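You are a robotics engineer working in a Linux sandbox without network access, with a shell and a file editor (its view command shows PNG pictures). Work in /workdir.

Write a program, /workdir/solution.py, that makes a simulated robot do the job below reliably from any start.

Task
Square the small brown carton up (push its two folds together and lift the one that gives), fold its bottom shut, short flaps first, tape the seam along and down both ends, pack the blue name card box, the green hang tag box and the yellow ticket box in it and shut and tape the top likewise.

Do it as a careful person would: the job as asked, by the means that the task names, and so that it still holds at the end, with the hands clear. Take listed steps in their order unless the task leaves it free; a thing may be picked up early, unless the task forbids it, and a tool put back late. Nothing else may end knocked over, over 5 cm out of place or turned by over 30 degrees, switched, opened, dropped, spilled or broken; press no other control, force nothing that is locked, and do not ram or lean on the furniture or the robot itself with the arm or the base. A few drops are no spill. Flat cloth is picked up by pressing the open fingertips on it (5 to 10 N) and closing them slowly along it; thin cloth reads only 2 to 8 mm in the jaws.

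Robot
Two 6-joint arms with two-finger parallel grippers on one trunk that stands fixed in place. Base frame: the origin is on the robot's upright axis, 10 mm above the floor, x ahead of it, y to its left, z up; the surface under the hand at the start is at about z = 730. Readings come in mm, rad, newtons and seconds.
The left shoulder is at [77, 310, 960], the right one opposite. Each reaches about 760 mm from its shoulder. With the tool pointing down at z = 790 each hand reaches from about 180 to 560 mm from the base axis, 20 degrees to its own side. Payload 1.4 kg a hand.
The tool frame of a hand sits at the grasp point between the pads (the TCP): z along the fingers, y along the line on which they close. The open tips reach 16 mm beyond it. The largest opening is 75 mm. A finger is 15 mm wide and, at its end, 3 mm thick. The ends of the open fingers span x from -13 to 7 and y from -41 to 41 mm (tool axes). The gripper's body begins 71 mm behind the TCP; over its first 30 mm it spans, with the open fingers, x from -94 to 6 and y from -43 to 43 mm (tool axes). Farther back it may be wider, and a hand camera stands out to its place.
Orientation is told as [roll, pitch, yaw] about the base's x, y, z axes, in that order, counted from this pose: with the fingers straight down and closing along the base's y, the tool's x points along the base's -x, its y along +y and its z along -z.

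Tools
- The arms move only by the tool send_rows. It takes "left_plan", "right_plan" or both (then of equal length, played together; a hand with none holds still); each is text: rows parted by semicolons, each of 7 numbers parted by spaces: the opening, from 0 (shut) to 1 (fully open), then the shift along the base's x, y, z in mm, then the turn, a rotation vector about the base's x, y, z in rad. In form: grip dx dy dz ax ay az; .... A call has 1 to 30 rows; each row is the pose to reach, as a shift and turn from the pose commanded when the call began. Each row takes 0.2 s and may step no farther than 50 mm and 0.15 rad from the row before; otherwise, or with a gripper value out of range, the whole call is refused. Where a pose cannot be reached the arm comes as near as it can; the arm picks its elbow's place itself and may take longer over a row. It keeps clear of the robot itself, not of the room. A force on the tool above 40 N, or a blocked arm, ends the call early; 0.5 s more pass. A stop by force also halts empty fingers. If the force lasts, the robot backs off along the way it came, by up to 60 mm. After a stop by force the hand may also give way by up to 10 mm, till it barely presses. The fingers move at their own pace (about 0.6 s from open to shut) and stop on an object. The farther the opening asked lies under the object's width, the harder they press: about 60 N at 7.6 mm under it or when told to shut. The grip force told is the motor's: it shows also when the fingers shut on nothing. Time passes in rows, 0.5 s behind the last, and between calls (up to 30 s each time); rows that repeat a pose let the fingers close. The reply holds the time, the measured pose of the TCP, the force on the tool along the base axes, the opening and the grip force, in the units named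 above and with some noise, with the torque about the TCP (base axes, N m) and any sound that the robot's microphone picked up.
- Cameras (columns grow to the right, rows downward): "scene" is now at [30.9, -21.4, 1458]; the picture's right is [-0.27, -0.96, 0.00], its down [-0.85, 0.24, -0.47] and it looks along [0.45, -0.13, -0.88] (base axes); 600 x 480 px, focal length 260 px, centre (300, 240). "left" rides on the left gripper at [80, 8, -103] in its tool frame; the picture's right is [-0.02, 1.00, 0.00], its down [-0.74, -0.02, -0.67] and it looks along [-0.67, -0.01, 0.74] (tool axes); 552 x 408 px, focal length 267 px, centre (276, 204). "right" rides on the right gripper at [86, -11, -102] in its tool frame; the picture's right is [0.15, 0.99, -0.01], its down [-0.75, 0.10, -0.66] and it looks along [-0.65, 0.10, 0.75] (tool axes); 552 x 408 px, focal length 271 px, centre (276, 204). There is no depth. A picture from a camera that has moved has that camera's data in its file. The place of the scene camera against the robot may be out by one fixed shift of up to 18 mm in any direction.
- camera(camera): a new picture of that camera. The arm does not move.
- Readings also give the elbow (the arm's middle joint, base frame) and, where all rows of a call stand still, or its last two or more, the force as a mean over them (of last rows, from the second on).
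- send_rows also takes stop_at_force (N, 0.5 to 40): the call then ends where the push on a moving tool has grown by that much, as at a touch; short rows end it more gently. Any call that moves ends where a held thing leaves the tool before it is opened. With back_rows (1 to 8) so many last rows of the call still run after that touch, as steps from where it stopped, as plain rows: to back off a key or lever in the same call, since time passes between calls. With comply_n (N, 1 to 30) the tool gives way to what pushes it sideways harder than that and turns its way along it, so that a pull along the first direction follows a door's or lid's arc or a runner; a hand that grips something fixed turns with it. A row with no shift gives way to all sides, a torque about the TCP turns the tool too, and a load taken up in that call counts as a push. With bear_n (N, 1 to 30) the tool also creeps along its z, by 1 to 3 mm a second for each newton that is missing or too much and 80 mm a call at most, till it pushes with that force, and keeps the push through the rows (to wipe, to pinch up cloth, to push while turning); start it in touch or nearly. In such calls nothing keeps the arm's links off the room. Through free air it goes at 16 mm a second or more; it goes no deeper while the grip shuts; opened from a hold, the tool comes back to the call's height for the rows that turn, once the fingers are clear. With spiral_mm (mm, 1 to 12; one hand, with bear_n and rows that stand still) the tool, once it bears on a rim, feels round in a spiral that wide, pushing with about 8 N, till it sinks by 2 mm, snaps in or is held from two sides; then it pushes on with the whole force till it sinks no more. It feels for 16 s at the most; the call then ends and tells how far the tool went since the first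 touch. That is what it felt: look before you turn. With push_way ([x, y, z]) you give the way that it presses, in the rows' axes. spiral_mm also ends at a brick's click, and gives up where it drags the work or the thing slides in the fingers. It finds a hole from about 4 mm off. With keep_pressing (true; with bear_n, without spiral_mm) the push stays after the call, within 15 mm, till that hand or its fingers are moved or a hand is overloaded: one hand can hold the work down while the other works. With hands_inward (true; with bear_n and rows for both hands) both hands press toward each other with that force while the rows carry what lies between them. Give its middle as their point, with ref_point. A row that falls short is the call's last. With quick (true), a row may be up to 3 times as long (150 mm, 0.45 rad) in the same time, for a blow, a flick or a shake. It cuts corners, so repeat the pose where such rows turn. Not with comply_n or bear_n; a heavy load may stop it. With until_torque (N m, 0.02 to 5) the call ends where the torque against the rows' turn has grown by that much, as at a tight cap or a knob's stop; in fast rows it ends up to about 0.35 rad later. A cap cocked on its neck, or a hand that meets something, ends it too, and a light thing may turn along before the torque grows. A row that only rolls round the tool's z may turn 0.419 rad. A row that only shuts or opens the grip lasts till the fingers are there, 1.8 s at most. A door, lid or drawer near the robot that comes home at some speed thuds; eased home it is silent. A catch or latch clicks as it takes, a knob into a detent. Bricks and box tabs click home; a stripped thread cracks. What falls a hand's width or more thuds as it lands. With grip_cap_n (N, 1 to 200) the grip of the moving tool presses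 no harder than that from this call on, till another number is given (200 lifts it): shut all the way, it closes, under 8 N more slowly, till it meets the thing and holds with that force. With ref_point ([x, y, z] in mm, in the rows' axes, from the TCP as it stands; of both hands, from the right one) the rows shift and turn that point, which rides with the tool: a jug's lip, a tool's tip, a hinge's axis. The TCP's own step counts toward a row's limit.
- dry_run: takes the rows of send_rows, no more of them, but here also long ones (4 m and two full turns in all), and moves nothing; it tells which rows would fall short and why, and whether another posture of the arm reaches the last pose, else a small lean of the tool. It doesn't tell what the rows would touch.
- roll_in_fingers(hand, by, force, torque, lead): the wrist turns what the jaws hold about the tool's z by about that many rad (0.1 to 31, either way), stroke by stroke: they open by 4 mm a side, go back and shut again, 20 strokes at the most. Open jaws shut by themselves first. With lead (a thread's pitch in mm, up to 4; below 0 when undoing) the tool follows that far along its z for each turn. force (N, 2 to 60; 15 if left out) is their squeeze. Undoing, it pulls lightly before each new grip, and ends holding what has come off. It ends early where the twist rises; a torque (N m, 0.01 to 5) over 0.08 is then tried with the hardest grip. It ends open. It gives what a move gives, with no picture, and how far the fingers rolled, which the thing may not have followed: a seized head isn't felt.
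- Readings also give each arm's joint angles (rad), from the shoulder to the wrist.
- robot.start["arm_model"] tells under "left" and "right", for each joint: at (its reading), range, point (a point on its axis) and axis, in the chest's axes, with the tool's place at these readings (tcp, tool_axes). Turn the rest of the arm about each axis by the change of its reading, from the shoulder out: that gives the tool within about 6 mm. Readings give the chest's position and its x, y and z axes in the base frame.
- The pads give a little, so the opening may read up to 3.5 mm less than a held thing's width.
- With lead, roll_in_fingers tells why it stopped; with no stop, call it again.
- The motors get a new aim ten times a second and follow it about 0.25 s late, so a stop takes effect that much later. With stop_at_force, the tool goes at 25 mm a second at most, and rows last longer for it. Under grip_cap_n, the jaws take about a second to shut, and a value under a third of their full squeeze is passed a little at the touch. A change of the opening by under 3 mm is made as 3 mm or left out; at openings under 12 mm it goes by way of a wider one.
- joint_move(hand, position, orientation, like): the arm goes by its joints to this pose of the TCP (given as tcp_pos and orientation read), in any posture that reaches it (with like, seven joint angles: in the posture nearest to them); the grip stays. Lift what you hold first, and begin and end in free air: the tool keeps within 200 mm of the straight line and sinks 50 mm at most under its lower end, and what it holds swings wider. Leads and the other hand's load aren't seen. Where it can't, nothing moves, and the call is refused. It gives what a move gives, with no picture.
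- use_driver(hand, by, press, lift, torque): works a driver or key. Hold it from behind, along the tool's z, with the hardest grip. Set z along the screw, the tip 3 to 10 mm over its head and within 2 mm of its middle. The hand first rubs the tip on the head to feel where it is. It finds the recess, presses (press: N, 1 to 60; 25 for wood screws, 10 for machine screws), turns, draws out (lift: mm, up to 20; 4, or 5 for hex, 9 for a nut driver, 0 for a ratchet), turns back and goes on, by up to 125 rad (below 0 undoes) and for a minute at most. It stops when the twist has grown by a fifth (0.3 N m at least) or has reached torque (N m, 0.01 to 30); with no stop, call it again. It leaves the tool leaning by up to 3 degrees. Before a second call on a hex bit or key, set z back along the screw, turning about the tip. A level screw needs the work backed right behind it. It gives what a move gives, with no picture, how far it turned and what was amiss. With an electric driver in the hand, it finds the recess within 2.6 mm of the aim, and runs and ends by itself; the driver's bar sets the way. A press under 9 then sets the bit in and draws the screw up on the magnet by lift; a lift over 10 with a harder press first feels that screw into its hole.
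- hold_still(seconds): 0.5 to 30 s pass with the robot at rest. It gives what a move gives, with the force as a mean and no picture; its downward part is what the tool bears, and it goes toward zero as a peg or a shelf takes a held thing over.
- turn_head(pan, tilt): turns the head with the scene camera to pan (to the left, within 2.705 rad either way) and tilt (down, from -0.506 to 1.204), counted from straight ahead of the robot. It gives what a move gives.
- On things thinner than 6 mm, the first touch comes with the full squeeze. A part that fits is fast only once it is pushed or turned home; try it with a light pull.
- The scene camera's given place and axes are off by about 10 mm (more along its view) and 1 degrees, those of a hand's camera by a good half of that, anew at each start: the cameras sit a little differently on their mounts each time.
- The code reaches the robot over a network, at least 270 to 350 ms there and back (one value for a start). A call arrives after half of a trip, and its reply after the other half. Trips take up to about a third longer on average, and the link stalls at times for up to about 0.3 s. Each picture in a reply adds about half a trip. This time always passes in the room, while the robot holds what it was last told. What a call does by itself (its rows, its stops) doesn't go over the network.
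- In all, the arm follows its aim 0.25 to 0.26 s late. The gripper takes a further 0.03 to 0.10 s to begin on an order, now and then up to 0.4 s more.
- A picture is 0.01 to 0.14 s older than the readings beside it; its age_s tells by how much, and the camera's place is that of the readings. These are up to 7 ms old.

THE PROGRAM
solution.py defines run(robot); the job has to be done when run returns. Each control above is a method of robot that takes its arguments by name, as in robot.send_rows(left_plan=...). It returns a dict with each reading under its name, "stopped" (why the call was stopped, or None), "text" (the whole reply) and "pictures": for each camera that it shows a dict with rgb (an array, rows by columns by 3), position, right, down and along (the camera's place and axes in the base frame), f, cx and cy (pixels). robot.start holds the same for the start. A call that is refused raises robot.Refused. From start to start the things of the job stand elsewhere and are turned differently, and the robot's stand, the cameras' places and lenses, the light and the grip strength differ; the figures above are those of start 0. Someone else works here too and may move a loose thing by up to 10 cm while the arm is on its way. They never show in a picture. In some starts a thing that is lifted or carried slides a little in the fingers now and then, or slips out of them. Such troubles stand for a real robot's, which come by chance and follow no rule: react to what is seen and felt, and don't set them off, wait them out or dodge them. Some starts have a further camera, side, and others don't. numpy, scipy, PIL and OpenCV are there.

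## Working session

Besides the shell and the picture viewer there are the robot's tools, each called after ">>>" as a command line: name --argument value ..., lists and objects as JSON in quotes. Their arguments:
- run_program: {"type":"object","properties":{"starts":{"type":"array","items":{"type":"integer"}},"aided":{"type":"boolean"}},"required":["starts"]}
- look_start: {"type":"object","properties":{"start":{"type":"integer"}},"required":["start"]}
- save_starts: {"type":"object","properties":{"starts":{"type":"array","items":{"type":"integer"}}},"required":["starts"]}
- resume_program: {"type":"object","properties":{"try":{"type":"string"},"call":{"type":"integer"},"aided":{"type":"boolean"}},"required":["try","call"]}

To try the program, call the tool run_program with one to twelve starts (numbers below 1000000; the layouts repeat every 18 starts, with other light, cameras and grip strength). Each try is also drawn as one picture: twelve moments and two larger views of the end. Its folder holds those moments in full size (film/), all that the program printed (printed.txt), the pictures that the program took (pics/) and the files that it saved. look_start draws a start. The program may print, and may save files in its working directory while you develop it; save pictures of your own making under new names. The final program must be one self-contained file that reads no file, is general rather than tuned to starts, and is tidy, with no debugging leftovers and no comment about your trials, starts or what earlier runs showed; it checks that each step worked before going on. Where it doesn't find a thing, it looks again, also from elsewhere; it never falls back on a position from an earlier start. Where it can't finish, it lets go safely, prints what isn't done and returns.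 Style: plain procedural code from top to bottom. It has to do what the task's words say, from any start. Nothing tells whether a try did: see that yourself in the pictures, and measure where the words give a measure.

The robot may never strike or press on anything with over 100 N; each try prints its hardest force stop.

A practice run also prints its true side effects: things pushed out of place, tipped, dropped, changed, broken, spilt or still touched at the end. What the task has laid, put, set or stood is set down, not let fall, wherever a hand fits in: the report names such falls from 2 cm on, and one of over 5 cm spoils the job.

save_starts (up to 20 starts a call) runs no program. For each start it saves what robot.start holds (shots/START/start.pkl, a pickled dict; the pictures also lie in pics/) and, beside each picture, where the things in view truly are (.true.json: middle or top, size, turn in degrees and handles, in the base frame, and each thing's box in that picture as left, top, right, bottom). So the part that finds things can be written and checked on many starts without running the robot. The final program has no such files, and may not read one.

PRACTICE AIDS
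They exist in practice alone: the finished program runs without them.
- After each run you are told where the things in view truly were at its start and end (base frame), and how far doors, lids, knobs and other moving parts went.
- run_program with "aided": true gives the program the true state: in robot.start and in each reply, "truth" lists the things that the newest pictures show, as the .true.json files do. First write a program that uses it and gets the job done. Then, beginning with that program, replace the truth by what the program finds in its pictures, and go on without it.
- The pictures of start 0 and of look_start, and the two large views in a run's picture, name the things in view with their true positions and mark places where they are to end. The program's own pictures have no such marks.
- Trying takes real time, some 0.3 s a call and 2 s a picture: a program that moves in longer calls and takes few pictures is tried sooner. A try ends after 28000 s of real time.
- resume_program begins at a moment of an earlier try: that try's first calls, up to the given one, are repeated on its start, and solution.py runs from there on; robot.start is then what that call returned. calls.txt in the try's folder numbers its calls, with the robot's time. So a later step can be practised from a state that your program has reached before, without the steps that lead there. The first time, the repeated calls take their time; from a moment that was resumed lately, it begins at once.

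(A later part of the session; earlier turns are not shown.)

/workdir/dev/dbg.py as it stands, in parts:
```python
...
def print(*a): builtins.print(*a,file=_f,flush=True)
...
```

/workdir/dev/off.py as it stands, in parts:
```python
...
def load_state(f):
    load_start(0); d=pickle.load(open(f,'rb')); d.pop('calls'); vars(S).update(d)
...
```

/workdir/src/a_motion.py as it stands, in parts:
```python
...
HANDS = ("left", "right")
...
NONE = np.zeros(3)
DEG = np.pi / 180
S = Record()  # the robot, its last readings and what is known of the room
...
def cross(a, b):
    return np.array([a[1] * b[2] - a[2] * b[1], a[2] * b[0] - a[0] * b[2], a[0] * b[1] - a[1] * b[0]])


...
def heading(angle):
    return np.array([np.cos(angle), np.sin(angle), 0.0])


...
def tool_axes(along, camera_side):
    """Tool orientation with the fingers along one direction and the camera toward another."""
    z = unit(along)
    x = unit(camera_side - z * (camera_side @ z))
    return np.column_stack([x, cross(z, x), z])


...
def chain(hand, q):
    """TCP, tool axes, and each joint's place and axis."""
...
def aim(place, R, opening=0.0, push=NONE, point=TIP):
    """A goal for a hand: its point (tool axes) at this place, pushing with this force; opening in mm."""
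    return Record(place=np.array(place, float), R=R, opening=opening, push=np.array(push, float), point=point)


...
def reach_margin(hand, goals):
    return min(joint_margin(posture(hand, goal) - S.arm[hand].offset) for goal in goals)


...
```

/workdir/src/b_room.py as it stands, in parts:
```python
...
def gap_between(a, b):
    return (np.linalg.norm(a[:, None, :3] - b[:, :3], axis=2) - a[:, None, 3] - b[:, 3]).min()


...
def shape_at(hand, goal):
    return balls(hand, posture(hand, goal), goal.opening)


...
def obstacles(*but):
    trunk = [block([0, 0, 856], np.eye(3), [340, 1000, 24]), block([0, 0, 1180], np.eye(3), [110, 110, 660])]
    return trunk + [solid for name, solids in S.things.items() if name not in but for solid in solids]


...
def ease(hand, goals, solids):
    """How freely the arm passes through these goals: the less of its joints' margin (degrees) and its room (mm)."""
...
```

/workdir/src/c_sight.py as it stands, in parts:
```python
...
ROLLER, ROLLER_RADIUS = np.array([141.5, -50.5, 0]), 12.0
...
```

```bash
cd /workdir && cat dev/e10.py dev/e15.py dev/e17.py dev/e18.py dev/e19.py dev/dry.py dev/off.py dev/s3.py; ls start0/pics shots | head -40
```

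```text
def main(robot):
    VERB[0]=0; survey(); print('table',S.table); save('survey')
    make_room(); print(S.work); slide_flat_carton(); save('flat')
    square_up(); save('sq')
    turn_carton_to(1); save('up')
    fold_short_flaps(); park(*HANDS); angles('after','scene'); save('short')
def shift_standing(place, yaw):
    carton=S.carton; end=upper_end(); k=FRONT if end==BOTTOM else BACK
    stages=[carton_with(carton, place=carton.place + part * (place - carton.place), yaw=carton.yaw + part * wrap(yaw - carton.yaw)) for part in np.linspace(0,1,4)]
    plans=([pinch("right", stage, end, k, slant * DEG) for stage in stages] for slant in (35, 45, 25, 55))
    before, *path = easiest("right", ([changed(plan[0], -55 * plan[0].R[:, 2], opening=45), *plan] for plan in plans), "carton")
    travel(right=before); settle("right", within=3)
    move(10, right=changed(path[0], opening=45))
    move(options=dict(grip_cap_n=FLAP_GRIP), right=[path[0]]*6)
    move(12, right=[changed(goal, 10 * Z) for goal in path]+[path[-1]])
    move(15, right=[changed(path[-1], up * Z, opening=45) for up in (0,0,0, 55)])
    keep_carton(stages[-1]); locate_carton([S.carton], shear=0.05)
def seam(s,z,pitch,f=0,down=0):
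    t=-heading(S.carton.yaw); H=S.table+165
    return roller_at(S.carton.place+s*t+(H+z)*Z,t,pitch,f*t-down*Z)
def main(robot):
    VERB[0]=0; fold_long_flaps(-40); save('long')
    if (truth('small brown carton front bottom flap') or {'now':90})['now']<80: return
    pick_gun('right',1); angles('gun','scene'); save('gun')
    travel(22,right=seam(-160,-20,85)); settle('right',within=2); move(8,right=seam(-140,-48,85)); settle('right',within=2); angles('ready','scene','right','left'); save('ready')
def shift_standing(place, yaw):
    carton=S.carton; end=upper_end(); k=FRONT if end==BOTTOM else BACK
    stages=[carton_with(carton, place=carton.place + part * (place - carton.place), yaw=carton.yaw + part * wrap(yaw - carton.yaw)) for part in np.linspace(0,1,4)]
    plans=([pinch("right", stage, end, k, slant * DEG) for stage in stages] for slant in (35, 45, 25, 55))
    before, *path = easiest("right", ([changed(plan[0], -55 * plan[0].R[:, 2], opening=45), *plan] for plan in plans), "carton")
    travel(right=before); settle("right", within=3)
    move(10, right=changed(path[0], opening=45))
    move(options=dict(grip_cap_n=FLAP_GRIP), right=[path[0]]*6)
    move(12, right=[changed(goal, 10 * Z) for goal in path]+[path[-1]])
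    move(15, right=[changed(path[-1], up * Z, opening=45) for up in (0,0,0, 55)])
    keep_carton(stages[-1]); locate_carton([S.carton], shear=0.05)
def seam(s,z,pitch,f=0,down=0):
    t=-heading(S.carton.yaw); H=S.table+165
    return roller_at(S.carton.place+s*t+(H+z)*Z,t,pitch,f*t-down*Z)
def rep(tag,*cams):
    angles(tag,*cams); t=-heading(S.carton.yaw); A=np.column_stack([t,cross(Z,t),Z]); o=S.carton.place+(S.table+165)*Z
    g=truth('red tape gun'); r=''
    if g and 'handles' in g:
        c=np.array(g['centre']); d=unit(c-g['handles'][0]); n=unit(cross(Z,t)-d*(d@cross(Z,t))); x=turn(-np.arctan2(17,94)*n)@d
        r='true %s pitch %.0f'%(((c+141.5*x-50.5*cross(n,x)+OFF-o)@A).round(),np.arctan2(-x[2],-x@t)/DEG)
    print('      roller',((where('right',S.held.roller)-o)@A).round(),r,'F',(felt('right')@A).round(1),'L',((where('left')-o)@A).round(),(felt('left')@A).round(1))
def st(tag,*a,cams=('scene',),step=5,**k): move(step,right=seam(*a,**k)); rep(tag,*cams)
def corner(side,a,pitch,f): return seam(side*(113.5+12*np.cos(a*DEG)),12*np.sin(a*DEG),pitch,-side*f*np.cos(a*DEG),f*np.sin(a*DEG))
OFF=np.array([7,-1,0.])
def main(robot):
    VERB[0]=0; keep_carton(carton_with(S.carton,place=np.array([457,-91,0.]),yaw=-85*DEG)); print(S.table)
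    st('near',-140,-48,85); settle('right'); rep('settled','scene','left','right')
    st('touch',-125.5,-48,85,1); st('press',-125.5,-48,85,6); save('press')
    st('up',-125.5,-20,85,6); st('edge',-125.5,0,85,6,cams=('scene','left'))
    move(5,right=[corner(-1,a,85,7) for a in (30,60,90)]); rep('over','scene','left')
    st('top',-85,12,85,0,10,cams=('scene','left','right')); save('top')
def shift_standing(place, yaw):
    carton=S.carton; end=upper_end(); k=FRONT if end==BOTTOM else BACK
    stages=[carton_with(carton, place=carton.place + part * (place - carton.place), yaw=carton.yaw + part * wrap(yaw - carton.yaw)) for part in np.linspace(0,1,4)]
    plans=([pinch("right", stage, end, k, slant * DEG) for stage in stages] for slant in (35, 45, 25, 55))
    before, *path = easiest("right", ([changed(plan[0], -55 * plan[0].R[:, 2], opening=45), *plan] for plan in plans), "carton")
    travel(right=before); settle("right", within=3)
    move(10, right=changed(path[0], opening=45))
    move(options=dict(grip_cap_n=FLAP_GRIP), right=[path[0]]*6)
    move(12, right=[changed(goal, 10 * Z) for goal in path]+[path[-1]])
    move(15, right=[changed(path[-1], up * Z, opening=45) for up in (0,0,0, 55)])
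    keep_carton(stages[-1]); locate_carton([S.carton], shear=0.05)
def seam(s,z,pitch,f=0,down=0):
    t=-heading(S.carton.yaw); H=S.table+165
    return roller_at(S.carton.place+s*t+(H+z)*Z,t,pitch,f*t-down*Z)
def rep(tag,*cams):
    angles(tag,*cams); t=-heading(S.carton.yaw); A=np.column_stack([t,cross(Z,t),Z]); o=S.carton.place+(S.table+165)*Z
    g=truth('red tape gun'); r=''
    if g and 'handles' in g:
        c=np.array(g['centre']); d=unit(c-g['handles'][0]); n=unit(cross(Z,t)-d*(d@cross(Z,t))); x=turn(-np.arctan2(17,94)*n)@d
        r='true %s pitch %.0f'%(((c+141.5*x-50.5*cross(n,x)+OFF-o)@A).round(),np.arctan2(-x[2],-x@t)/DEG)
    print('      roller',((where('right',S.held.roller)-o)@A).round(),r,'F',(felt('right')@A).round(1),'L',((where('left')-o)@A).round(),(felt('left')@A).round(1))
def st(tag,*a,cams=('scene',),step=5,**k): move(step,right=seam(*a,**k)); rep(tag,*cams)
def corner(side,a,pitch,f): return seam(side*(113.5+12*np.cos(a*DEG)),12*np.sin(a*DEG),pitch,-side*f*np.cos(a*DEG),f*np.sin(a*DEG))
OFF=np.array([7,-1,0.])
def main(robot):
    VERB[0]=0
    st('bear',-85,8,85,2,15)
    g=changed(S.arm['left'].goal,push=NONE); move(10,left=[g,changed(g,50*Z+60*Y)]); park('left'); rep('free','scene'); save('free')
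    st('a',-40,8,80,2,15); st('b',10,8,70,2,12); st('c',60,8,55,2,8); save('mid'); st('d',100,8,38,2,6); save('end')
    st('e',113,8,35,2,4); st('f',130,8,35,2,1); st('g',128,-15,35,0,2); st('h',125,-35,35,-1,2); st('i',125,-55,35,-1,2); save('down')
    st('j',125,-55,50,0,2); st('k',130,-58,65,0,2); st('l',150,-70,70,1,2); st('m',190,-20,70)
def shift_standing(place, yaw):
    carton=S.carton; end=upper_end(); k=FRONT if end==BOTTOM else BACK
    stages=[carton_with(carton, place=carton.place + part * (place - carton.place), yaw=carton.yaw + part * wrap(yaw - carton.yaw)) for part in np.linspace(0,1,4)]
    plans=([pinch("right", stage, end, k, slant * DEG) for stage in stages] for slant in (35, 45, 25, 55))
    before, *path = easiest("right", ([changed(plan[0], -55 * plan[0].R[:, 2], opening=45), *plan] for plan in plans), "carton")
    travel(right=before); settle("right", within=3)
    move(10, right=changed(path[0], opening=45))
    move(options=dict(grip_cap_n=FLAP_GRIP), right=[path[0]]*6)
    move(12, right=[changed(goal, 10 * Z) for goal in path]+[path[-1]])
    move(15, right=[changed(path[-1], up * Z, opening=45) for up in (0,0,0, 55)])
    keep_carton(stages[-1]); locate_carton([S.carton], shear=0.05)
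def seam(s,z,pitch,f=0,down=0):
    t=-heading(S.carton.yaw); H=S.table+165
    return roller_at(S.carton.place+s*t+(H+z)*Z,t,pitch,f*t-down*Z)
def rep(tag,*cams):
    angles(tag,*cams); t=-heading(S.carton.yaw); A=np.column_stack([t,cross(Z,t),Z]); o=S.carton.place+(S.table+165)*Z
    g=truth('red tape gun'); r=''
    if g and 'handles' in g:
        c=np.array(g['centre']); d=unit(c-g['handles'][0]); n=unit(cross(Z,t)-d*(d@cross(Z,t))); x=turn(-np.arctan2(17,94)*n)@d
        r='true %s pitch %.0f'%(((c+141.5*x-50.5*cross(n,x)+OFF-o)@A).round(),np.arctan2(-x[2],-x@t)/DEG)
    print('      roller',((where('right',S.held.roller)-o)@A).round(),r,'F',(felt('right')@A).round(1),'L',((where('left')-o)@A).round(),(felt('left')@A).round(1))
def st(tag,*a,cams=('scene',),step=5,**k): move(step,right=seam(*a,**k)); rep(tag,*cams)
def corner(side,a,pitch,f): return seam(side*(113.5+12*np.cos(a*DEG)),12*np.sin(a*DEG),pitch,-side*f*np.cos(a*DEG),f*np.sin(a*DEG))
OFF=np.array([7,-1,0.])
def main(robot):
    VERB[0]=0; keep_carton(carton_with(S.carton,place=np.array([457,-91,0.]),yaw=-85*DEG))
    move(8,right=seam(-140,-55,80)); settle('right')
    for f in (1,2,3,4,5): st('f%d'%f,-125.5,-55,80,f,cams=())
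    st('up',-125.5,-15,80,4,cams=()); st('edge',-124,-3,80,2,cams=()); st('over',-113,4,85,0,4,cams=())
    st('top',-60,2,90,0,6); save('top')
    for p in (105,120,130,140,150,160): st('p%d'%p,-60,2+max(0,p-139)*0.45,p,0,4,step=10)
    st('off',-80,60,120,step=12); st('off2',-180,80,100,step=15)
"""usage: dry.py eN state.pkl : plays the experiment on an ideal kinematic robot, reporting limits and small gaps"""
import sys
exec(open('/workdir/dev/off.py').read())
VERB=[0]; CALLS=[0]; ROWS=[0]; TRACE=[]
def readings():
    now=dict(S.now,stopped=None,text='')
    for h in HANDS:
        p,R=chain(h,S.arm[h].wanted)[:2]
        now[h+'_tcp_pos']=p; now[h+'_orientation']=Rotation.from_matrix(R@TOOL_DOWN).as_euler('xyz')
    return now
class Dry:
    truth=None
    def send_rows(s,**k): CALLS[0]+=1; ROWS[0]+=max(k.get(h+'_plan','').count(';')+1 for h in HANDS); return readings()
    def turn_head(s,**k): return readings()
    def hold_still(s,**k): return readings()
def caller():
    f=sys._getframe(2); o=[]
    while f and len(o)<2:
        if f.f_code.co_name not in('move','play','<module>'): o.append('%s:%d'%(f.f_code.co_name,f.f_lineno))
        f=f.f_back
    return ' '.join(o)
def full_shape(h,g):
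    s=shape_at(h,g); c=S.arm[h].carried
    if len(c): s=np.vstack([np.c_[g.place-g.R@g.point+c[:,:3]@g.R.T,c[:,3]],s])
    return s
_play=play
def play(paths,**o):
    w={}
    def low(k,v): w[k]=min(w.get(k,1e9),v)
    for gs in zip(*paths.values()):
        G={h:S.arm[h].goal for h in HANDS}|dict(zip(paths,gs)); sh={h:full_shape(h,G[h]) for h in HANDS}; TRACE.append((CALLS[0],sh,dict(S.things)))
        low('arms',gap_between(sh['left'],sh['right'])-15)
        for h in paths:
            q=posture(h,G[h])-S.arm[h].offset; m=np.minimum(q-LOW,HIGH-q)/DEG; low(h[0]+' j%d'%m.argmin(),m.min()-5)
            s=shape_at(h,G[h]); low(h[0]+' trunk',gap_to(sh[h][:-8],obstacles(*S.things))-25); low(h[0]+' self',gap_between(sh[h][:-16],s[-8:])-5)
            low(h[0]+' table',(s[6:,2]-s[6:,3]).min()-S.table)
            for n,t in S.things.items(): low(h[0]+' '+n,gap_to(s[8:-8] if n!='leaflet' else sh[h][:-8],t))
    bad={k:round(v) for k,v in w.items() if v<0}
    if bad: print('   !',CALLS[0],caller(),bad)
    return _play(paths,**o)
def angles(*a): pass
def pic(*a): pass
def felt(h): return NONE
def truth(n): return None
def save(tag): print('SAVE',tag,'calls',CALLS[0],'rows',ROWS[0])
def look(n): return None
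def note_gun(v): return True
def note_box(v,n): return True
def locate_carton(g,**k): park(*HANDS); keep_carton(g[0]); return g[0]
def sketch(items,out='/workdir/dev/m1.png'):
    """items: entries of TRACE; top, front and side views"""
    ims=[]
    for _,sh,things in items:
        row=[]
        for A,o in ((np.array([-Y,-X,Z]),(220,290)),(np.array([-Y,-Z,-X]),(220,470)),(np.array([X,-Z,-Y]),(60,470))):
            im=np.full((300,460 if o[0]>100 else 360,3),255,np.uint8); P=lambda p:np.round(p@A[:2].T/3+o).astype(np.int32); L=[]
            for n,t in list(things.items())+[('trunk',obstacles(*S.things))]:
                for s in t: L.append((s.middle@A[2]-(2000 if n=='trunk' else 0),'p',cv2.convexHull(P(corners(s))),{'carton':(200,150,90),'gun':(230,60,60),'trunk':(225,225,225)}.get(n,(170,200,170))))
            for h in HANDS:
                for k,b in enumerate(sh[h]): L.append((b[:3]@A[2],'b',b,(255,120,0) if k<len(sh[h])-41 else (120,120,255) if h=='left' else (110,110,110)))
            for _,k,d,c in sorted(L,key=lambda l:l[0]):
                if k=='p': cv2.fillConvexPoly(im,d,c); cv2.polylines(im,[d],True,(0,0,0))
                else: cv2.circle(im,tuple(P(d[:3])),max(1,int(d[3]/3)),c,-1); cv2.circle(im,tuple(P(d[:3])),max(1,int(d[3]/3)),(0,0,0),1)
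            row.append(im)
        ims.append(np.hstack(row))
    tile(ims,1,out)
if __name__=='__main__' and len(sys.argv)>2:
    load_state(sys.argv[2]); S.robot=Dry(); exec(compile(open('/workdir/dev/%s.py'%sys.argv[1]).read(),sys.argv[1],'exec')); main(S.robot); print('calls',CALLS[0],'rows',ROWS[0])
    if len(sys.argv)>3: sketch([[t for t in TRACE if t[0]<=int(c)][-1] for c in sys.argv[3:]])
"""offline helper: loads src parts into one namespace"""
import glob,pickle,json,sys
for f in sorted(glob.glob('/workdir/src/[a-y]_*.py')): exec(compile(open(f).read(),f,'exec'))
np.set_printoptions(precision=2,suppress=True,linewidth=200)
class Fake:
    def __init__(s,st): s.start=st
    def camera(s,camera): return s.start
def load_start(i):
    st=pickle.load(open(f'/workdir/shots/{i}/start.pkl','rb')); wake(Fake(st)); learn_cameras(); S.table=740; S.things={}
    T={}
    for f in glob.glob(f'/workdir/shots/{i}/pics/*.true.json'):
        for t in json.load(open(f))['things']: T[t['name']]=t
    return T
def tile(ims,cols,out='/workdir/dev/m1.png',scale=1):
    ims=[cv2.resize(np.clip(i,0,255).astype(np.uint8),None,fx=scale,fy=scale,interpolation=cv2.INTER_AREA if scale<1 else cv2.INTER_CUBIC) for i in ims]
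    ims=[i if i.ndim==3 else np.dstack([i]*3) for i in ims]
    h=max(i.shape[0] for i in ims); w=max(i.shape[1] for i in ims); M=np.zeros((h*((len(ims)+cols-1)//cols),w*cols,3),np.uint8)
    for k,i in enumerate(ims): M[k//cols*h:k//cols*h+i.shape[0],k%cols*w:k%cols*w+i.shape[1]]=i
    cv2.imwrite(out,M[...,::-1])
def draw(im,v,solids,col=(255,0,0),k=1):
    for s in solids:
        cv2.polylines(im,[cv2.convexHull(np.round(((project(v,corners(s))+0.5)*k-0.5)*16).astype(np.int32))],True,col,1,cv2.LINE_AA,4)
def load_views(d):
    load_start(0); V,T,S.camera=pickle.load(open(d+'/views.pkl','rb'))
    for _,v in V: v.rgb=v.rgb.astype(np.float32)
    return V,T
def load_state(f):
    load_start(0); d=pickle.load(open(f,'rb')); d.pop('calls'); vars(S).update(d)
def load_pic(f,name='scene',joints=None):
    j=json.load(open(f[:-4]+'.json')); j['rgb']=cv2.imread(f)[...,::-1]; return j
def view_of(f,name='scene'):
    p=load_pic(f); S.robot=Fake({'pictures':{name:p}}); v=look(name); v.arms=[np.zeros((1,4))]; return v
exec(open('dev/off.py').read())
load_state('runs/034_start22/state_short.pkl')
for h in HANDS: S.arm[h].offset=np.zeros(6); S.arm[h].shift=NONE
def gun_axes(t,pit):
    x=-t*np.cos(pit*DEG)-Z*np.sin(pit*DEG); y=-t*np.sin(pit*DEG)+Z*np.cos(pit*DEG); return np.column_stack([x,y,cross(x,y)])
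def stroke(c,gam,th,H,gx=-60,p1=80,p2=30,flip=1):
    t=heading(gam*DEG); TG=tool_axes(np.array([np.sin(th*DEG),0,-np.cos(th*DEG)]),flip*X); pt=(ROLLER-[gx,-17,0])@TG; out=[]
    for s,z,pit in ((-135,H-45,p1),(-125,H+12,p1),(-40,H+12,70),(40,H+12,50),(125,H+12,p2),(125,H-55,p2),(125,H-55,60)):
        G=gun_axes(t,pit); g=aim(c+s*t+(S.table+z)*Z,G@TG,20,point=pt)
        B=np.array([[x,-17,0,15] for x in range(-140,-20,25)]+[[38,9,0,58],[100,-35,0,32],[135,-45,0,28]],float)
        g.balls=np.c_[g.place+(B[:,:3]-ROLLER)@G.T,B[:,3]]; out.append(g)
    return out
if __name__=='__main__':
  trunk=obstacles(*S.things)
  for c in ([380,-150],[380,-50],[380,50],[450,-150],[450,-50],[450,50],[520,-100],[520,0]):
    c=np.r_[c,0.]; print(c[:2])
    for th in (-15,0,15,30):
        row=[]
        for gam in range(75,181,15):
            e=min(ease('right',stroke(c,gam,th,H),trunk) for H in (165,98)); s='%4.0f'%e
            if e>3:
                t=heading(gam*DEG); st=stroke(c,gam,th,165); shapes=[np.vstack([shape_at('right',g),g.balls]) for g in st[4:]]; best=-99
                for a,b in ((-50,0),(-50,50),(20,50),(-90,50)):
                  for tilt in (0,20,40):
                    for az in range(-180,180,45) if tilt else (0,):
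                      for cam in range(-180,180,60):
                        g=aim(c+a*t+b*cross(t,Z)+(S.table+165)*Z,tool_axes(np.sin(tilt*DEG)*heading(az*DEG)-np.cos(tilt*DEG)*Z,heading(cam*DEG)))
                        if reach_margin('left',[g])>5*DEG: best=max(best,gap_between(shape_at('left',g),np.vstack(shapes)))
                s+='/%-4.0f'%best
            else: s+='     '
            row.append(s)
        print('  th%3d'%th,*row)
shots:
0
1
10
11
12
13
14
15
16
17
2
3
4
5
6
7
8
9

start0/pics:
000_left.json
000_left.png
000_right.json
000_right.png
000_scene.json
000_scene.png
```

View /workdir/start0/pics/000_scene.png

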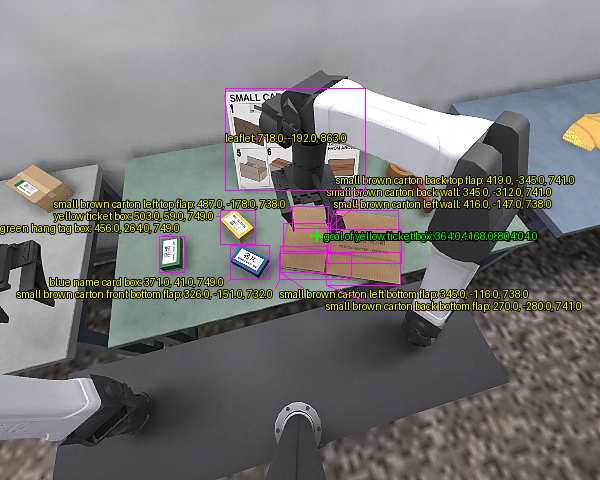

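View /workdir/dev/m2.png

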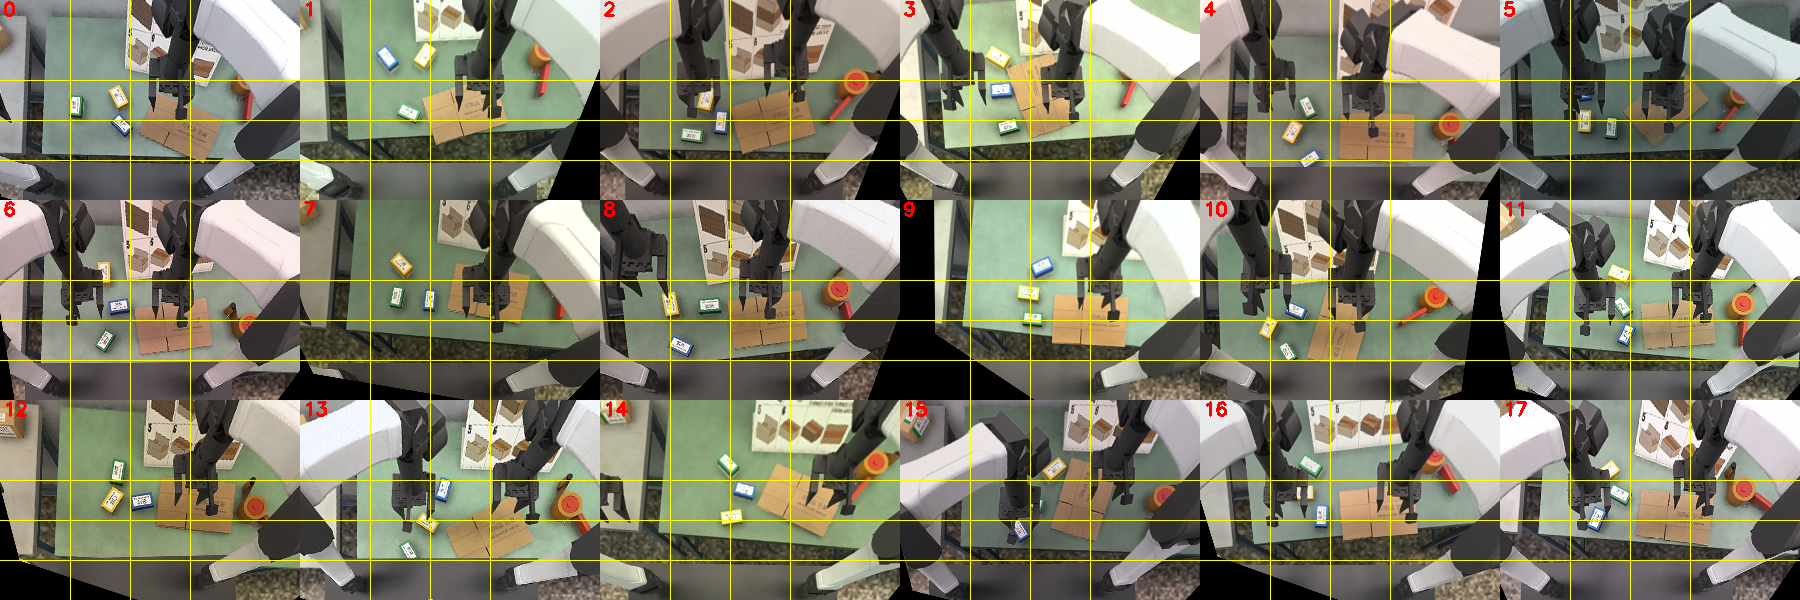

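```bash
cd /workdir && ls runs/044_start22 runs/044_start22/film runs/044_start22/pics | head -80; cat runs/044_start22/out.txt | cut -c1-180; python3 dev/s3.py
```

```text
runs/044_start22:
calls.txt
film
film.png
out.txt
pics
printed.txt
solution.py
state_down.pkl
state_end.pkl
state_free.pkl
state_mid.pkl

runs/044_start22/film:
00_474s.png
01_499s.png
02_509s.png
03_518s.png
04_524s.png
05_532s.png
06_534s.png
07_539s.png
08_541s.png
09_548s.png
10_551s.png
11_555s.png

runs/044_start22/pics:
279_right.json
279_right.png
282_scene.json
282_scene.png
285_scene.json
285_scene.png
287_scene.json
287_scene.png
289_scene.json
289_scene.png
291_scene.json
291_scene.png
293_scene.json
293_scene.png
295_scene.json
295_scene.png
297_scene.json
297_scene.png
299_scene.json
299_scene.png
301_scene.json
301_scene.png
303_scene.json
303_scene.png
305_scene.json
305_scene.png
307_scene.json
307_scene.png
309_scene.json
309_scene.png
311_scene.json
311_scene.png
NOTE 231 None ['heard: rip']
## 232 bear 498.6 R[ 456 -212 1058] y-69 t92 S[379 -96 853] y-85 t90 bbf=90 fbf=90 ftf=5 lbf=90 lw=87 sh=87
      roller [-89.   8.  -2.] true [-84.   1.   7.] pitch 85 F [  1.7  -1.1 -11.1] L [46.  4. -8.] [  1.8   1.2 -13.1]
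## 235 free 508.5 R[ 456 -212 1058] y-68 t92 S[379 -96 853] y-85 t90 bbf=90 fbf=90 ftf=4 lbf=90 lw=87 rbf=90 sh=87
      roller [-88.   7.  -1.] true [-84.   1.   7.] pitch 85 F [  1.6  -0.8 -10.9] L [585. 131. 121.] [-0.3  0.8  0.8]
SAVED free call 235
NOTE 236 None ['heard: rip, rip']
## 237 a 512.5 R[ 453 -148 1060] y-72 t92 S[379 -96 853] y-85 t90 bbf=90 fbf=90 ftf=4 lbf=90 lw=87 sh=87
      roller [-33.   3.   1.] true [-29.  -3.   7.] pitch 82 F [ 0.3  2.2 -7. ] L [585. 131. 121.] [-0.4  0.8  1. ]
NOTE 238 None ['heard: rip, rip, rip']
## 239 b 517.6 R[ 446  -70 1063] y-77 t92 S[380 -96 853] y-85 t90 bbf=90 fbf=90 ftf=4 lbf=90 lw=87 sh=87
      roller [22. -0.  3.] true [23. -3.  7.] pitch 72 F [ 0.7  1.6 -4.5] L [585. 131. 121.] [-0.4  0.8  1. ]
NOTE 240 None ['heard: rip, rip, rip']
## 241 c 523.5 R[ 438   21 1059] y-79 t93 S[380 -96 853] y-85 t90 bbf=90 fbf=90 lbf=90 lw=87 sh=87
      roller [79. -4.  4.] true [78. -5.  7.] pitch 58 F [ 1.   1.2 -1.3] L [585. 131. 121.] [-0.4  0.8  1. ]
SAVED mid call 241
NOTE 242 None ['heard: rip']
## 243 d 528.8 R[ 430  104 1042] y-80 t93 S[380 -86 862] y-85 t90 bbf=90 fbf=90 lbf=90 lw=87 sh=87
      roller [120.  -4.   4.] true [121.  -6.   6.] pitch 41 F [ 0.8  0.8 -1.3] L [585. 131. 121.] [-0.4  0.8  1. ]
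SAVED end call 243
## 245 e 531.3 R[ 428  125 1017] y-81 t91 S[381 -89 853] y-85 t90 bbf=90 fbf=90 lbf=90 lw=87 rbf=90 sh=87
      roller [135.  -2. -17.] true [137.  -5. -16.] pitch 38 F [1.1 0.5 3.5] L [585. 131. 121.] [-0.4  0.8  1. ]
## 247 f 533.6 R[ 425  140 1031] y-80 t92 S[381 -89 853] y-85 t90 bbf=90 fbf=90 lbf=90 lw=87 rbf=90 sh=87
      roller [149.  -3.  -1.] true [149.  -3.  -0.] pitch 37 F [0.8 0.3 4.1] L [585. 131. 121.] [-0.4  0.8  1. ]
## 249 g 536.2 R[ 423  133 1002] y-82 t92 S[381 -89 853] y-85 t90 bbf=90 fbf=90 lbf=90 lw=87 rbf=90 sh=87
      roller [136.   2. -27.] true [139.   1. -27.] pitch 36 F [-0.2 -0.8  2.5] L [585. 131. 121.] [-0.4  0.8  1. ]
## 251 h 538.8 R[425 125 982] y-83 t91 S[381 -91 853] y-85 t90 bbf=90 fbf=90 lbf=90 lw=87 rbf=90 sh=87
      roller [126.   2. -46.] true [128.   3. -45.] pitch 34 F [-0.5 -1.2  2.5] L [585. 131. 121.] [-0.4  0.8  1. ]
## 253 i 540.9 R[427 123 963] y-83 t91 S[381 -94 853] y-85 t90 bbf=90 fbf=90 lbf=90 lw=87 rbf=90 sh=87
      roller [124.   2. -65.] true [125.   1. -63.] pitch 34 F [-0.1 -0.8  2.8] L [585. 131. 121.] [-0.4  0.8  1. ]
SAVED down call 253
## 255 j 544.5 R[428  92 983] y-82 t92 S[381 -97 853] y-84 t90 bbf=90 fbf=90 lbf=90 lw=87 sh=87
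      roller [128.   1. -64.] true [130.   1. -63.] pitch 49 F [ 0.1 -1.2  2.2] L [585. 131. 121.] [-0.4  0.8  1. ]
## 257 k 547.7 R[430  60 992] y-80 t92 S[ 382 -101  853] y-84 t90 bbf=90 fbf=90 lbf=90 lw=87 sh=87
      roller [133.   2. -65.] true [135.   2. -63.] pitch 64 F [-0.3 -2.   1.3] L [585. 131. 121.] [-0.4  0.8  1. ]
## 259 l 550.2 R[430  69 980] y-78 t92 S[ 382 -101  853] y-84 t90 bbf=90 fbf=90 lbf=90 lw=87 sh=87
      roller [159.   2. -78.] true [160.   1. -76.] pitch 70 F [ 0.2 -1.5  2.3] L [585. 131. 121.] [-0.4  0.8  1. ]
## 261 m 554.3 R[ 431  102 1038] y-77 t93 S[ 382 -101  853] y-84 t90 bbf=90 fbf=90 lbf=90 lw=87 sh=87
      roller [193.  -2. -19.] true [193.  -4. -18.] pitch 70 F [-0.2  1.3  4.4] L [585. 131. 121.] [-0.4  0.8  1. ]
[ 380. -150.]
  th-15  -29       -17       -18       -20       -36       -74      -133       -93     
  th  0    3         4/-29     1       -35       -52       -33      -126      -101     
  th 15  -64         7/-52    -2       -29       -75       -52       -13       -39     
  th 30 -104       -63       -12       -23       -74       -65        -6       -14     
[380. -50.]
  th-15  -43       -21       -15       -28       -40       -31       -63      -158     
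  th  0  -32        11/6     -13       -37       -58       -60       -53      -134     
  th 15 -128       -61       -13       -40       -70       -82       -64       -13     
  th 30 -156      -119       -68       -40       -63       -79       -64        -8     
[380.  50.]
  th-15  -63       -29       -14       -33       -48       -47       -26       -51     
  th  0  -84       -53       -16       -43       -62       -72       -66       -49     
  th 15 -185      -126       -57       -44       -68       -82       -86       -65     
  th 30 -208      -174      -125       -62       -68       -86       -69       -65     
[ 450. -150.]
  th-15  -19       -13       -11       -14       -32       -65      -164       -81     
  th  0   13/-24    16/-39    21/-38     7/-17    -9       -34      -129       -98     
  th 15  -54        12/-51    20/-56     6/-26   -12         0       -13       -44     
  th 30 -117       -63         6/-61     6/-38   -16       -40        -8       -47     
[450. -50.]
  th-15  -24       -12        -8        -5       -11       -28       -55       -92     
  th  0  -48       -11        17/-17    -1       -16        -8       -31       -95     
  th 15 -123       -53         6/-37    -6       -24       -34        -4       -13     
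  th 30 -170      -122       -60        -8       -24       -50       -45       -31     
[450.  50.]
  th-15  -76       -40        -4       -11       -10        -8       -24       -44     
  th  0  -99       -64       -23       -12       -23       -28        -6       -24     
  th 15 -189      -112       -56       -13       -31       -37       -30       -15     
  th 30 -222      -179      -118       -52       -36       -38       -56       -39     
[ 520. -100.]
  th-15  -20        -5        -2        -1       -15       -33       -58      -141     
  th  0  -44         2        30/-41    18/-26     3/-24   -14       -37       -49     
  th 15  -89       -36        25/-52    34/-36    24/-24    10/22    -12       -53     
  th 30 -158       -96       -31        24/-56    19/-24   -10       -36       -65     
[520.   0.]
  th-15  -68       -29         2         5/-10    -9       -13       -30       -51     
  th  0  -92       -52        -7        24/-36    18/-14     3/17    -12       -25     
  th 15 -152       -88       -38        17/-43    10/-24    10/17    -13       -45     
  th 30 -210      -154       -87       -24         3/-24   -15       -39       -67     
```

View /workdir/runs/044_start22/film.png

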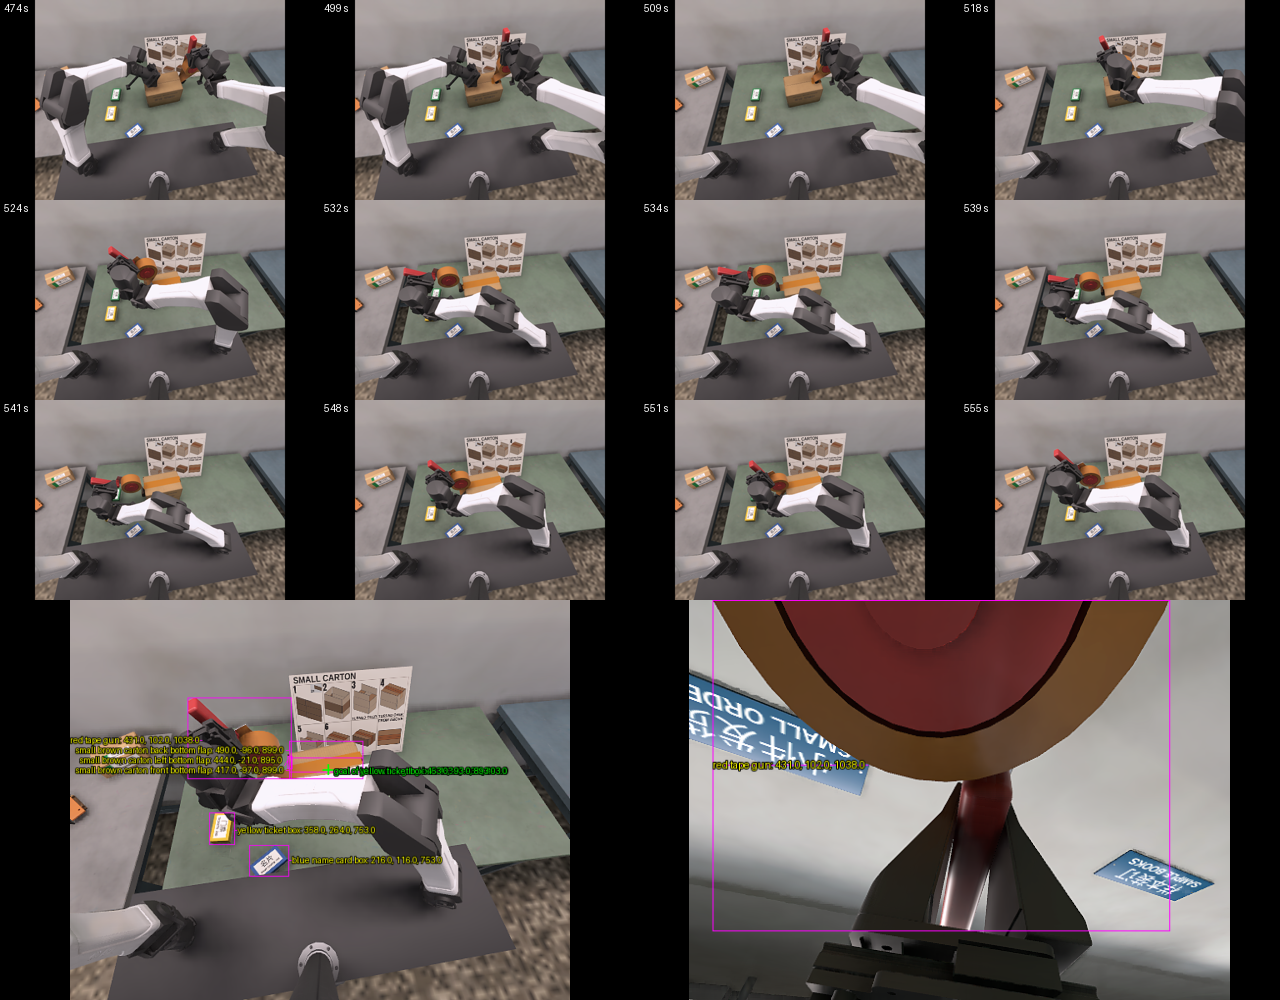

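```bash
cd /workdir && nproc && cat > dev/s4.py <<'EOF'
exec(open('dev/off.py').read())
from multiprocessing import Pool
load_state('runs/034_start22/state_short.pkl')
for h in HANDS: S.arm[h].offset=np.zeros(6); S.arm[h].shift=NONE
S.table=745
GB=np.array([[x,-17,0,15] for x in range(-140,-20,25)]+[[38,9,0,58],[100,-35,0,32],[135,-45,0,28]],float)
def gun_axes(t,pit):
    x=-t*np.cos(pit*DEG)-Z*np.sin(pit*DEG); y=-t*np.sin(pit*DEG)+Z*np.cos(pit*DEG); return np.column_stack([x,y,cross(x,y)])
def poses(c,gam,th,L,gx=-58):
    t=heading(gam*DEG); TG=tool_axes(np.array([np.sin(th*DEG),0,-np.cos(th*DEG)]),X); pt=(ROLLER-[gx,-17,0])@TG; out=[]
    for s,z,pit in L:
        G=gun_axes(t,pit); g=aim(c+s*t+(S.table+z)*Z,G@TG,20,point=pt)
        g.balls=np.c_[g.place+(GB[:,:3]-ROLLER)@G.T,GB[:,3]]; out.append(g)
    return out
NAMES=['f']*12+['grip']*7+['cam']*4+['knuck','link','elbow','elb2','wrist']+['fore']*5+['upper']*6+['root']*2+['handle']*5+['roll','fr','roller']
def job(a):
    c,gam,th=a; c=np.r_[c,0.]; trunk=obstacles(*S.things); t=heading(gam*DEG)
    e=min(ease('right',poses(c,gam,th,((-135,H-50,80),(-125,H+12,80),(-40,H+12,70),(40,H+12,55),(125,H,42),(125,H-52,42),(128,H-52,58))),trunk) for H in (165,98))
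    if e<2: return '%4.0f            '%e
    H=165; st=poses(c,gam,th,((125,H-8,42),(125,H-52,42),(128,H-52,58))); sh=np.vstack([np.vstack([shape_at('right',g),g.balls]) for g in st])
    def goal(v): return aim(c+np.clip(v[0],-100,100)*t+np.clip(v[1],-55,55)*cross(t,Z)+(S.table+H)*Z,chain('left',[-0.7,0,np.pi/2,v[2],v[3],v[4]])[1])
    def f(v):
        g=goal(v); s=shape_at('left',g)
        return min(gap_between(s,sh),4*(reach_margin('left',[g])/DEG-5)+20,300*(-g.R[2,2]-0.6)+20)
    rng=np.random.default_rng(0); best=None
    V=rng.uniform([-100,-55,0.6,-0.9,-2],[100,55,2,0.9,2],(150,5)); sc=np.array([f(v) for v in V])
    for i in np.argsort(-sc)[:3]:
        v,s=V[i],sc[i]
        for k in range(200):
            w=v+rng.normal(0,1,5)*[25,15,.15,.15,.4]*(1-k/220); r=f(w)
            if r>s: v,s=w,r
        if best is None or s>best[0]: best=s,v
    s=shape_at('left',goal(best[1])); d=np.linalg.norm(s[:,None,:3]-sh[:,:3],axis=2)-s[:,None,3]-sh[:,3]; i,j=np.unravel_index(d.argmin(),d.shape)
    return '%4.0f/%-3.0f %3s-%-3s'%(e,best[0],NAMES[i][:3],NAMES[j%49][:3])
if __name__=='__main__':
  with Pool() as P:
    for c in ([350,-100],[350,-30],[400,-150],[400,-80],[400,-10],[450,-120],[450,-50],[450,20],[500,-100],[500,-30],[500,40]):
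        print(c)
        for th in (-8,0,12):
            print('  th%3d'%th,*P.map(job,[(c,gam,th) for gam in (70,80,90,100,110,120,135,150)]))
EOF
time python3 dev/s4.py
```

```text
2
[350, -100]
  th -8  -34               -5               -5               -3              -23              -34              -51              -43            
  th  0    2                2/10  for-for    2               -5              -22              -36              -61              -46            
  th 12  -80              -42                8/-21 gri-rol   -4              -10              -37              -80              -48            
[350, -30]
  th -8  -68              -15                1              -14              -26              -41              -59              -46            
  th  0  -28              -10                3/12  wri-for  -14              -27              -43              -61              -61            
  th 12 -121              -87              -42              -12              -27              -32              -69              -89            
[400, -150]
  th -8   -1               -1                1                6/2   for-knu    2/8   for-gri   -4              -15              -37            
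  th  0    5/-4  for-for    5/1   gri-rol    6/-5  for-knu   10/-9  for-knu   16/1     f-rol    3/12  elb-han   -8               -6            
  th 12  -41                9/0   for-for   13/-12 elb-for   18/-12 for-han   23/12    f-rol    3/14  elb-han  -30                2            
[400, -80]
  th -8  -13                0                5/22  for-for    6/14  elb-knu    6/14  gri-rol   -7               -9              -17            
  th  0  -14               11/19  for-for   10/12  gri-rol   12/-0  for-knu    2               -6              -19               -6            
  th 12  -89              -44               -7               16/-10 for-lin    1               -1              -30              -37            
[400, -10]
  th -8  -38              -16                2/32  upp-knu    5/21  wri-for   -5              -12              -21              -11            
  th  0  -49              -29               -7                6/12  upp-gri   -6              -17              -21              -26            
  th 12 -134              -89              -47              -14               -8              -20              -28              -44            
[450, -120]
  th -8   -1                4/16  for-for    6/12  for-knu    7/3     f-rol    7/6   for-knu    3/5   elb-f     -8              -22            
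  th  0   -9               15/4   for-for   17/4   for-for   21/-7  elb-knu   24/-7  for-knu   17/1   for-f      7/35    f-rol   -1            
  th 12  -58              -21               17/-21 for-wri   22/-22 for-wri   29/-1    f-rol   33/-6  elb-gri   15/35    f-rol    9/69  gri-rol
[450, -50]
  th -8  -29               -7                5/32  for-for    7/19  elb-knu    9/11  for-knu   10/17  elb-knu    2              -10            
  th  0  -42              -20               21/24  gri-rol   24/13  for-for   23/-2  gri-rol   13/5   cam-rol   15/21  elb-han    5/65  elb-han
  th 12 -104              -60              -27               19/-7  for-lin   21/-15 elb-knu   10/7   upp-gri    9/21  elb-han    6/65  elb-han
[450, 20]
  th -8  -65              -42              -19                9/33  upp-knu   10/17  upp-knu    8/16  upp-knu    3/19  upp-f      0            
  th  0  -76              -55              -32               -6               11/9   for-knu    5/3   for-gri   -3                8/46  elb-rol
  th 12 -151             -102              -65              -34               -4                1               -4               -3            
[500, -100]
  th -8  -21                6/23  for-for    8/14  for-knu   10/3   for-knu   11/-3  for-knu    9/4   for-knu   -2              -14            
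  th  0  -34               -9               27/8   for-lin   28/-2  for-knu   29/-15 for-knu   22/9   for-han   11/25    f-rol    2/59  elb-han
  th 12  -74              -40              -10               26/-23 for-lin   33/-15 gri-rol   41/3     f-rol   32/25    f-rol   17/59  elb-han
[500, -30]
  th -8  -53              -30               -4               11/23  elb-knu   13/9   for-knu   15/11  for-knu    7/14  gri-rol   -4            
  th  0  -66              -43              -17               28/21  for-for   30/3   for-knu   31/-5  elb-knu   19/22    f-rol    9/48  elb-han
  th 12 -116              -77              -45              -15               30/-15 for-lin   31/3     f-rol   32/22    f-rol   29/48  elb-han
[500, 40]
  th -8  -87              -65              -40              -13               15/27  elb-knu   18/12  for-knu   17/18  for-gri    5/38  upp-han
  th  0  -99              -77              -52              -25               20/21  for-for   22/-4  elb-knu   21/10  elb-gri   17/38  upp-han
  th 12 -161             -115              -82              -51              -21               18/-11 elb-knu   13/16  cam-rol   30/38  upp-han
real	0m23.930s
user	0m40.828s
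sys	0m0.150s
```

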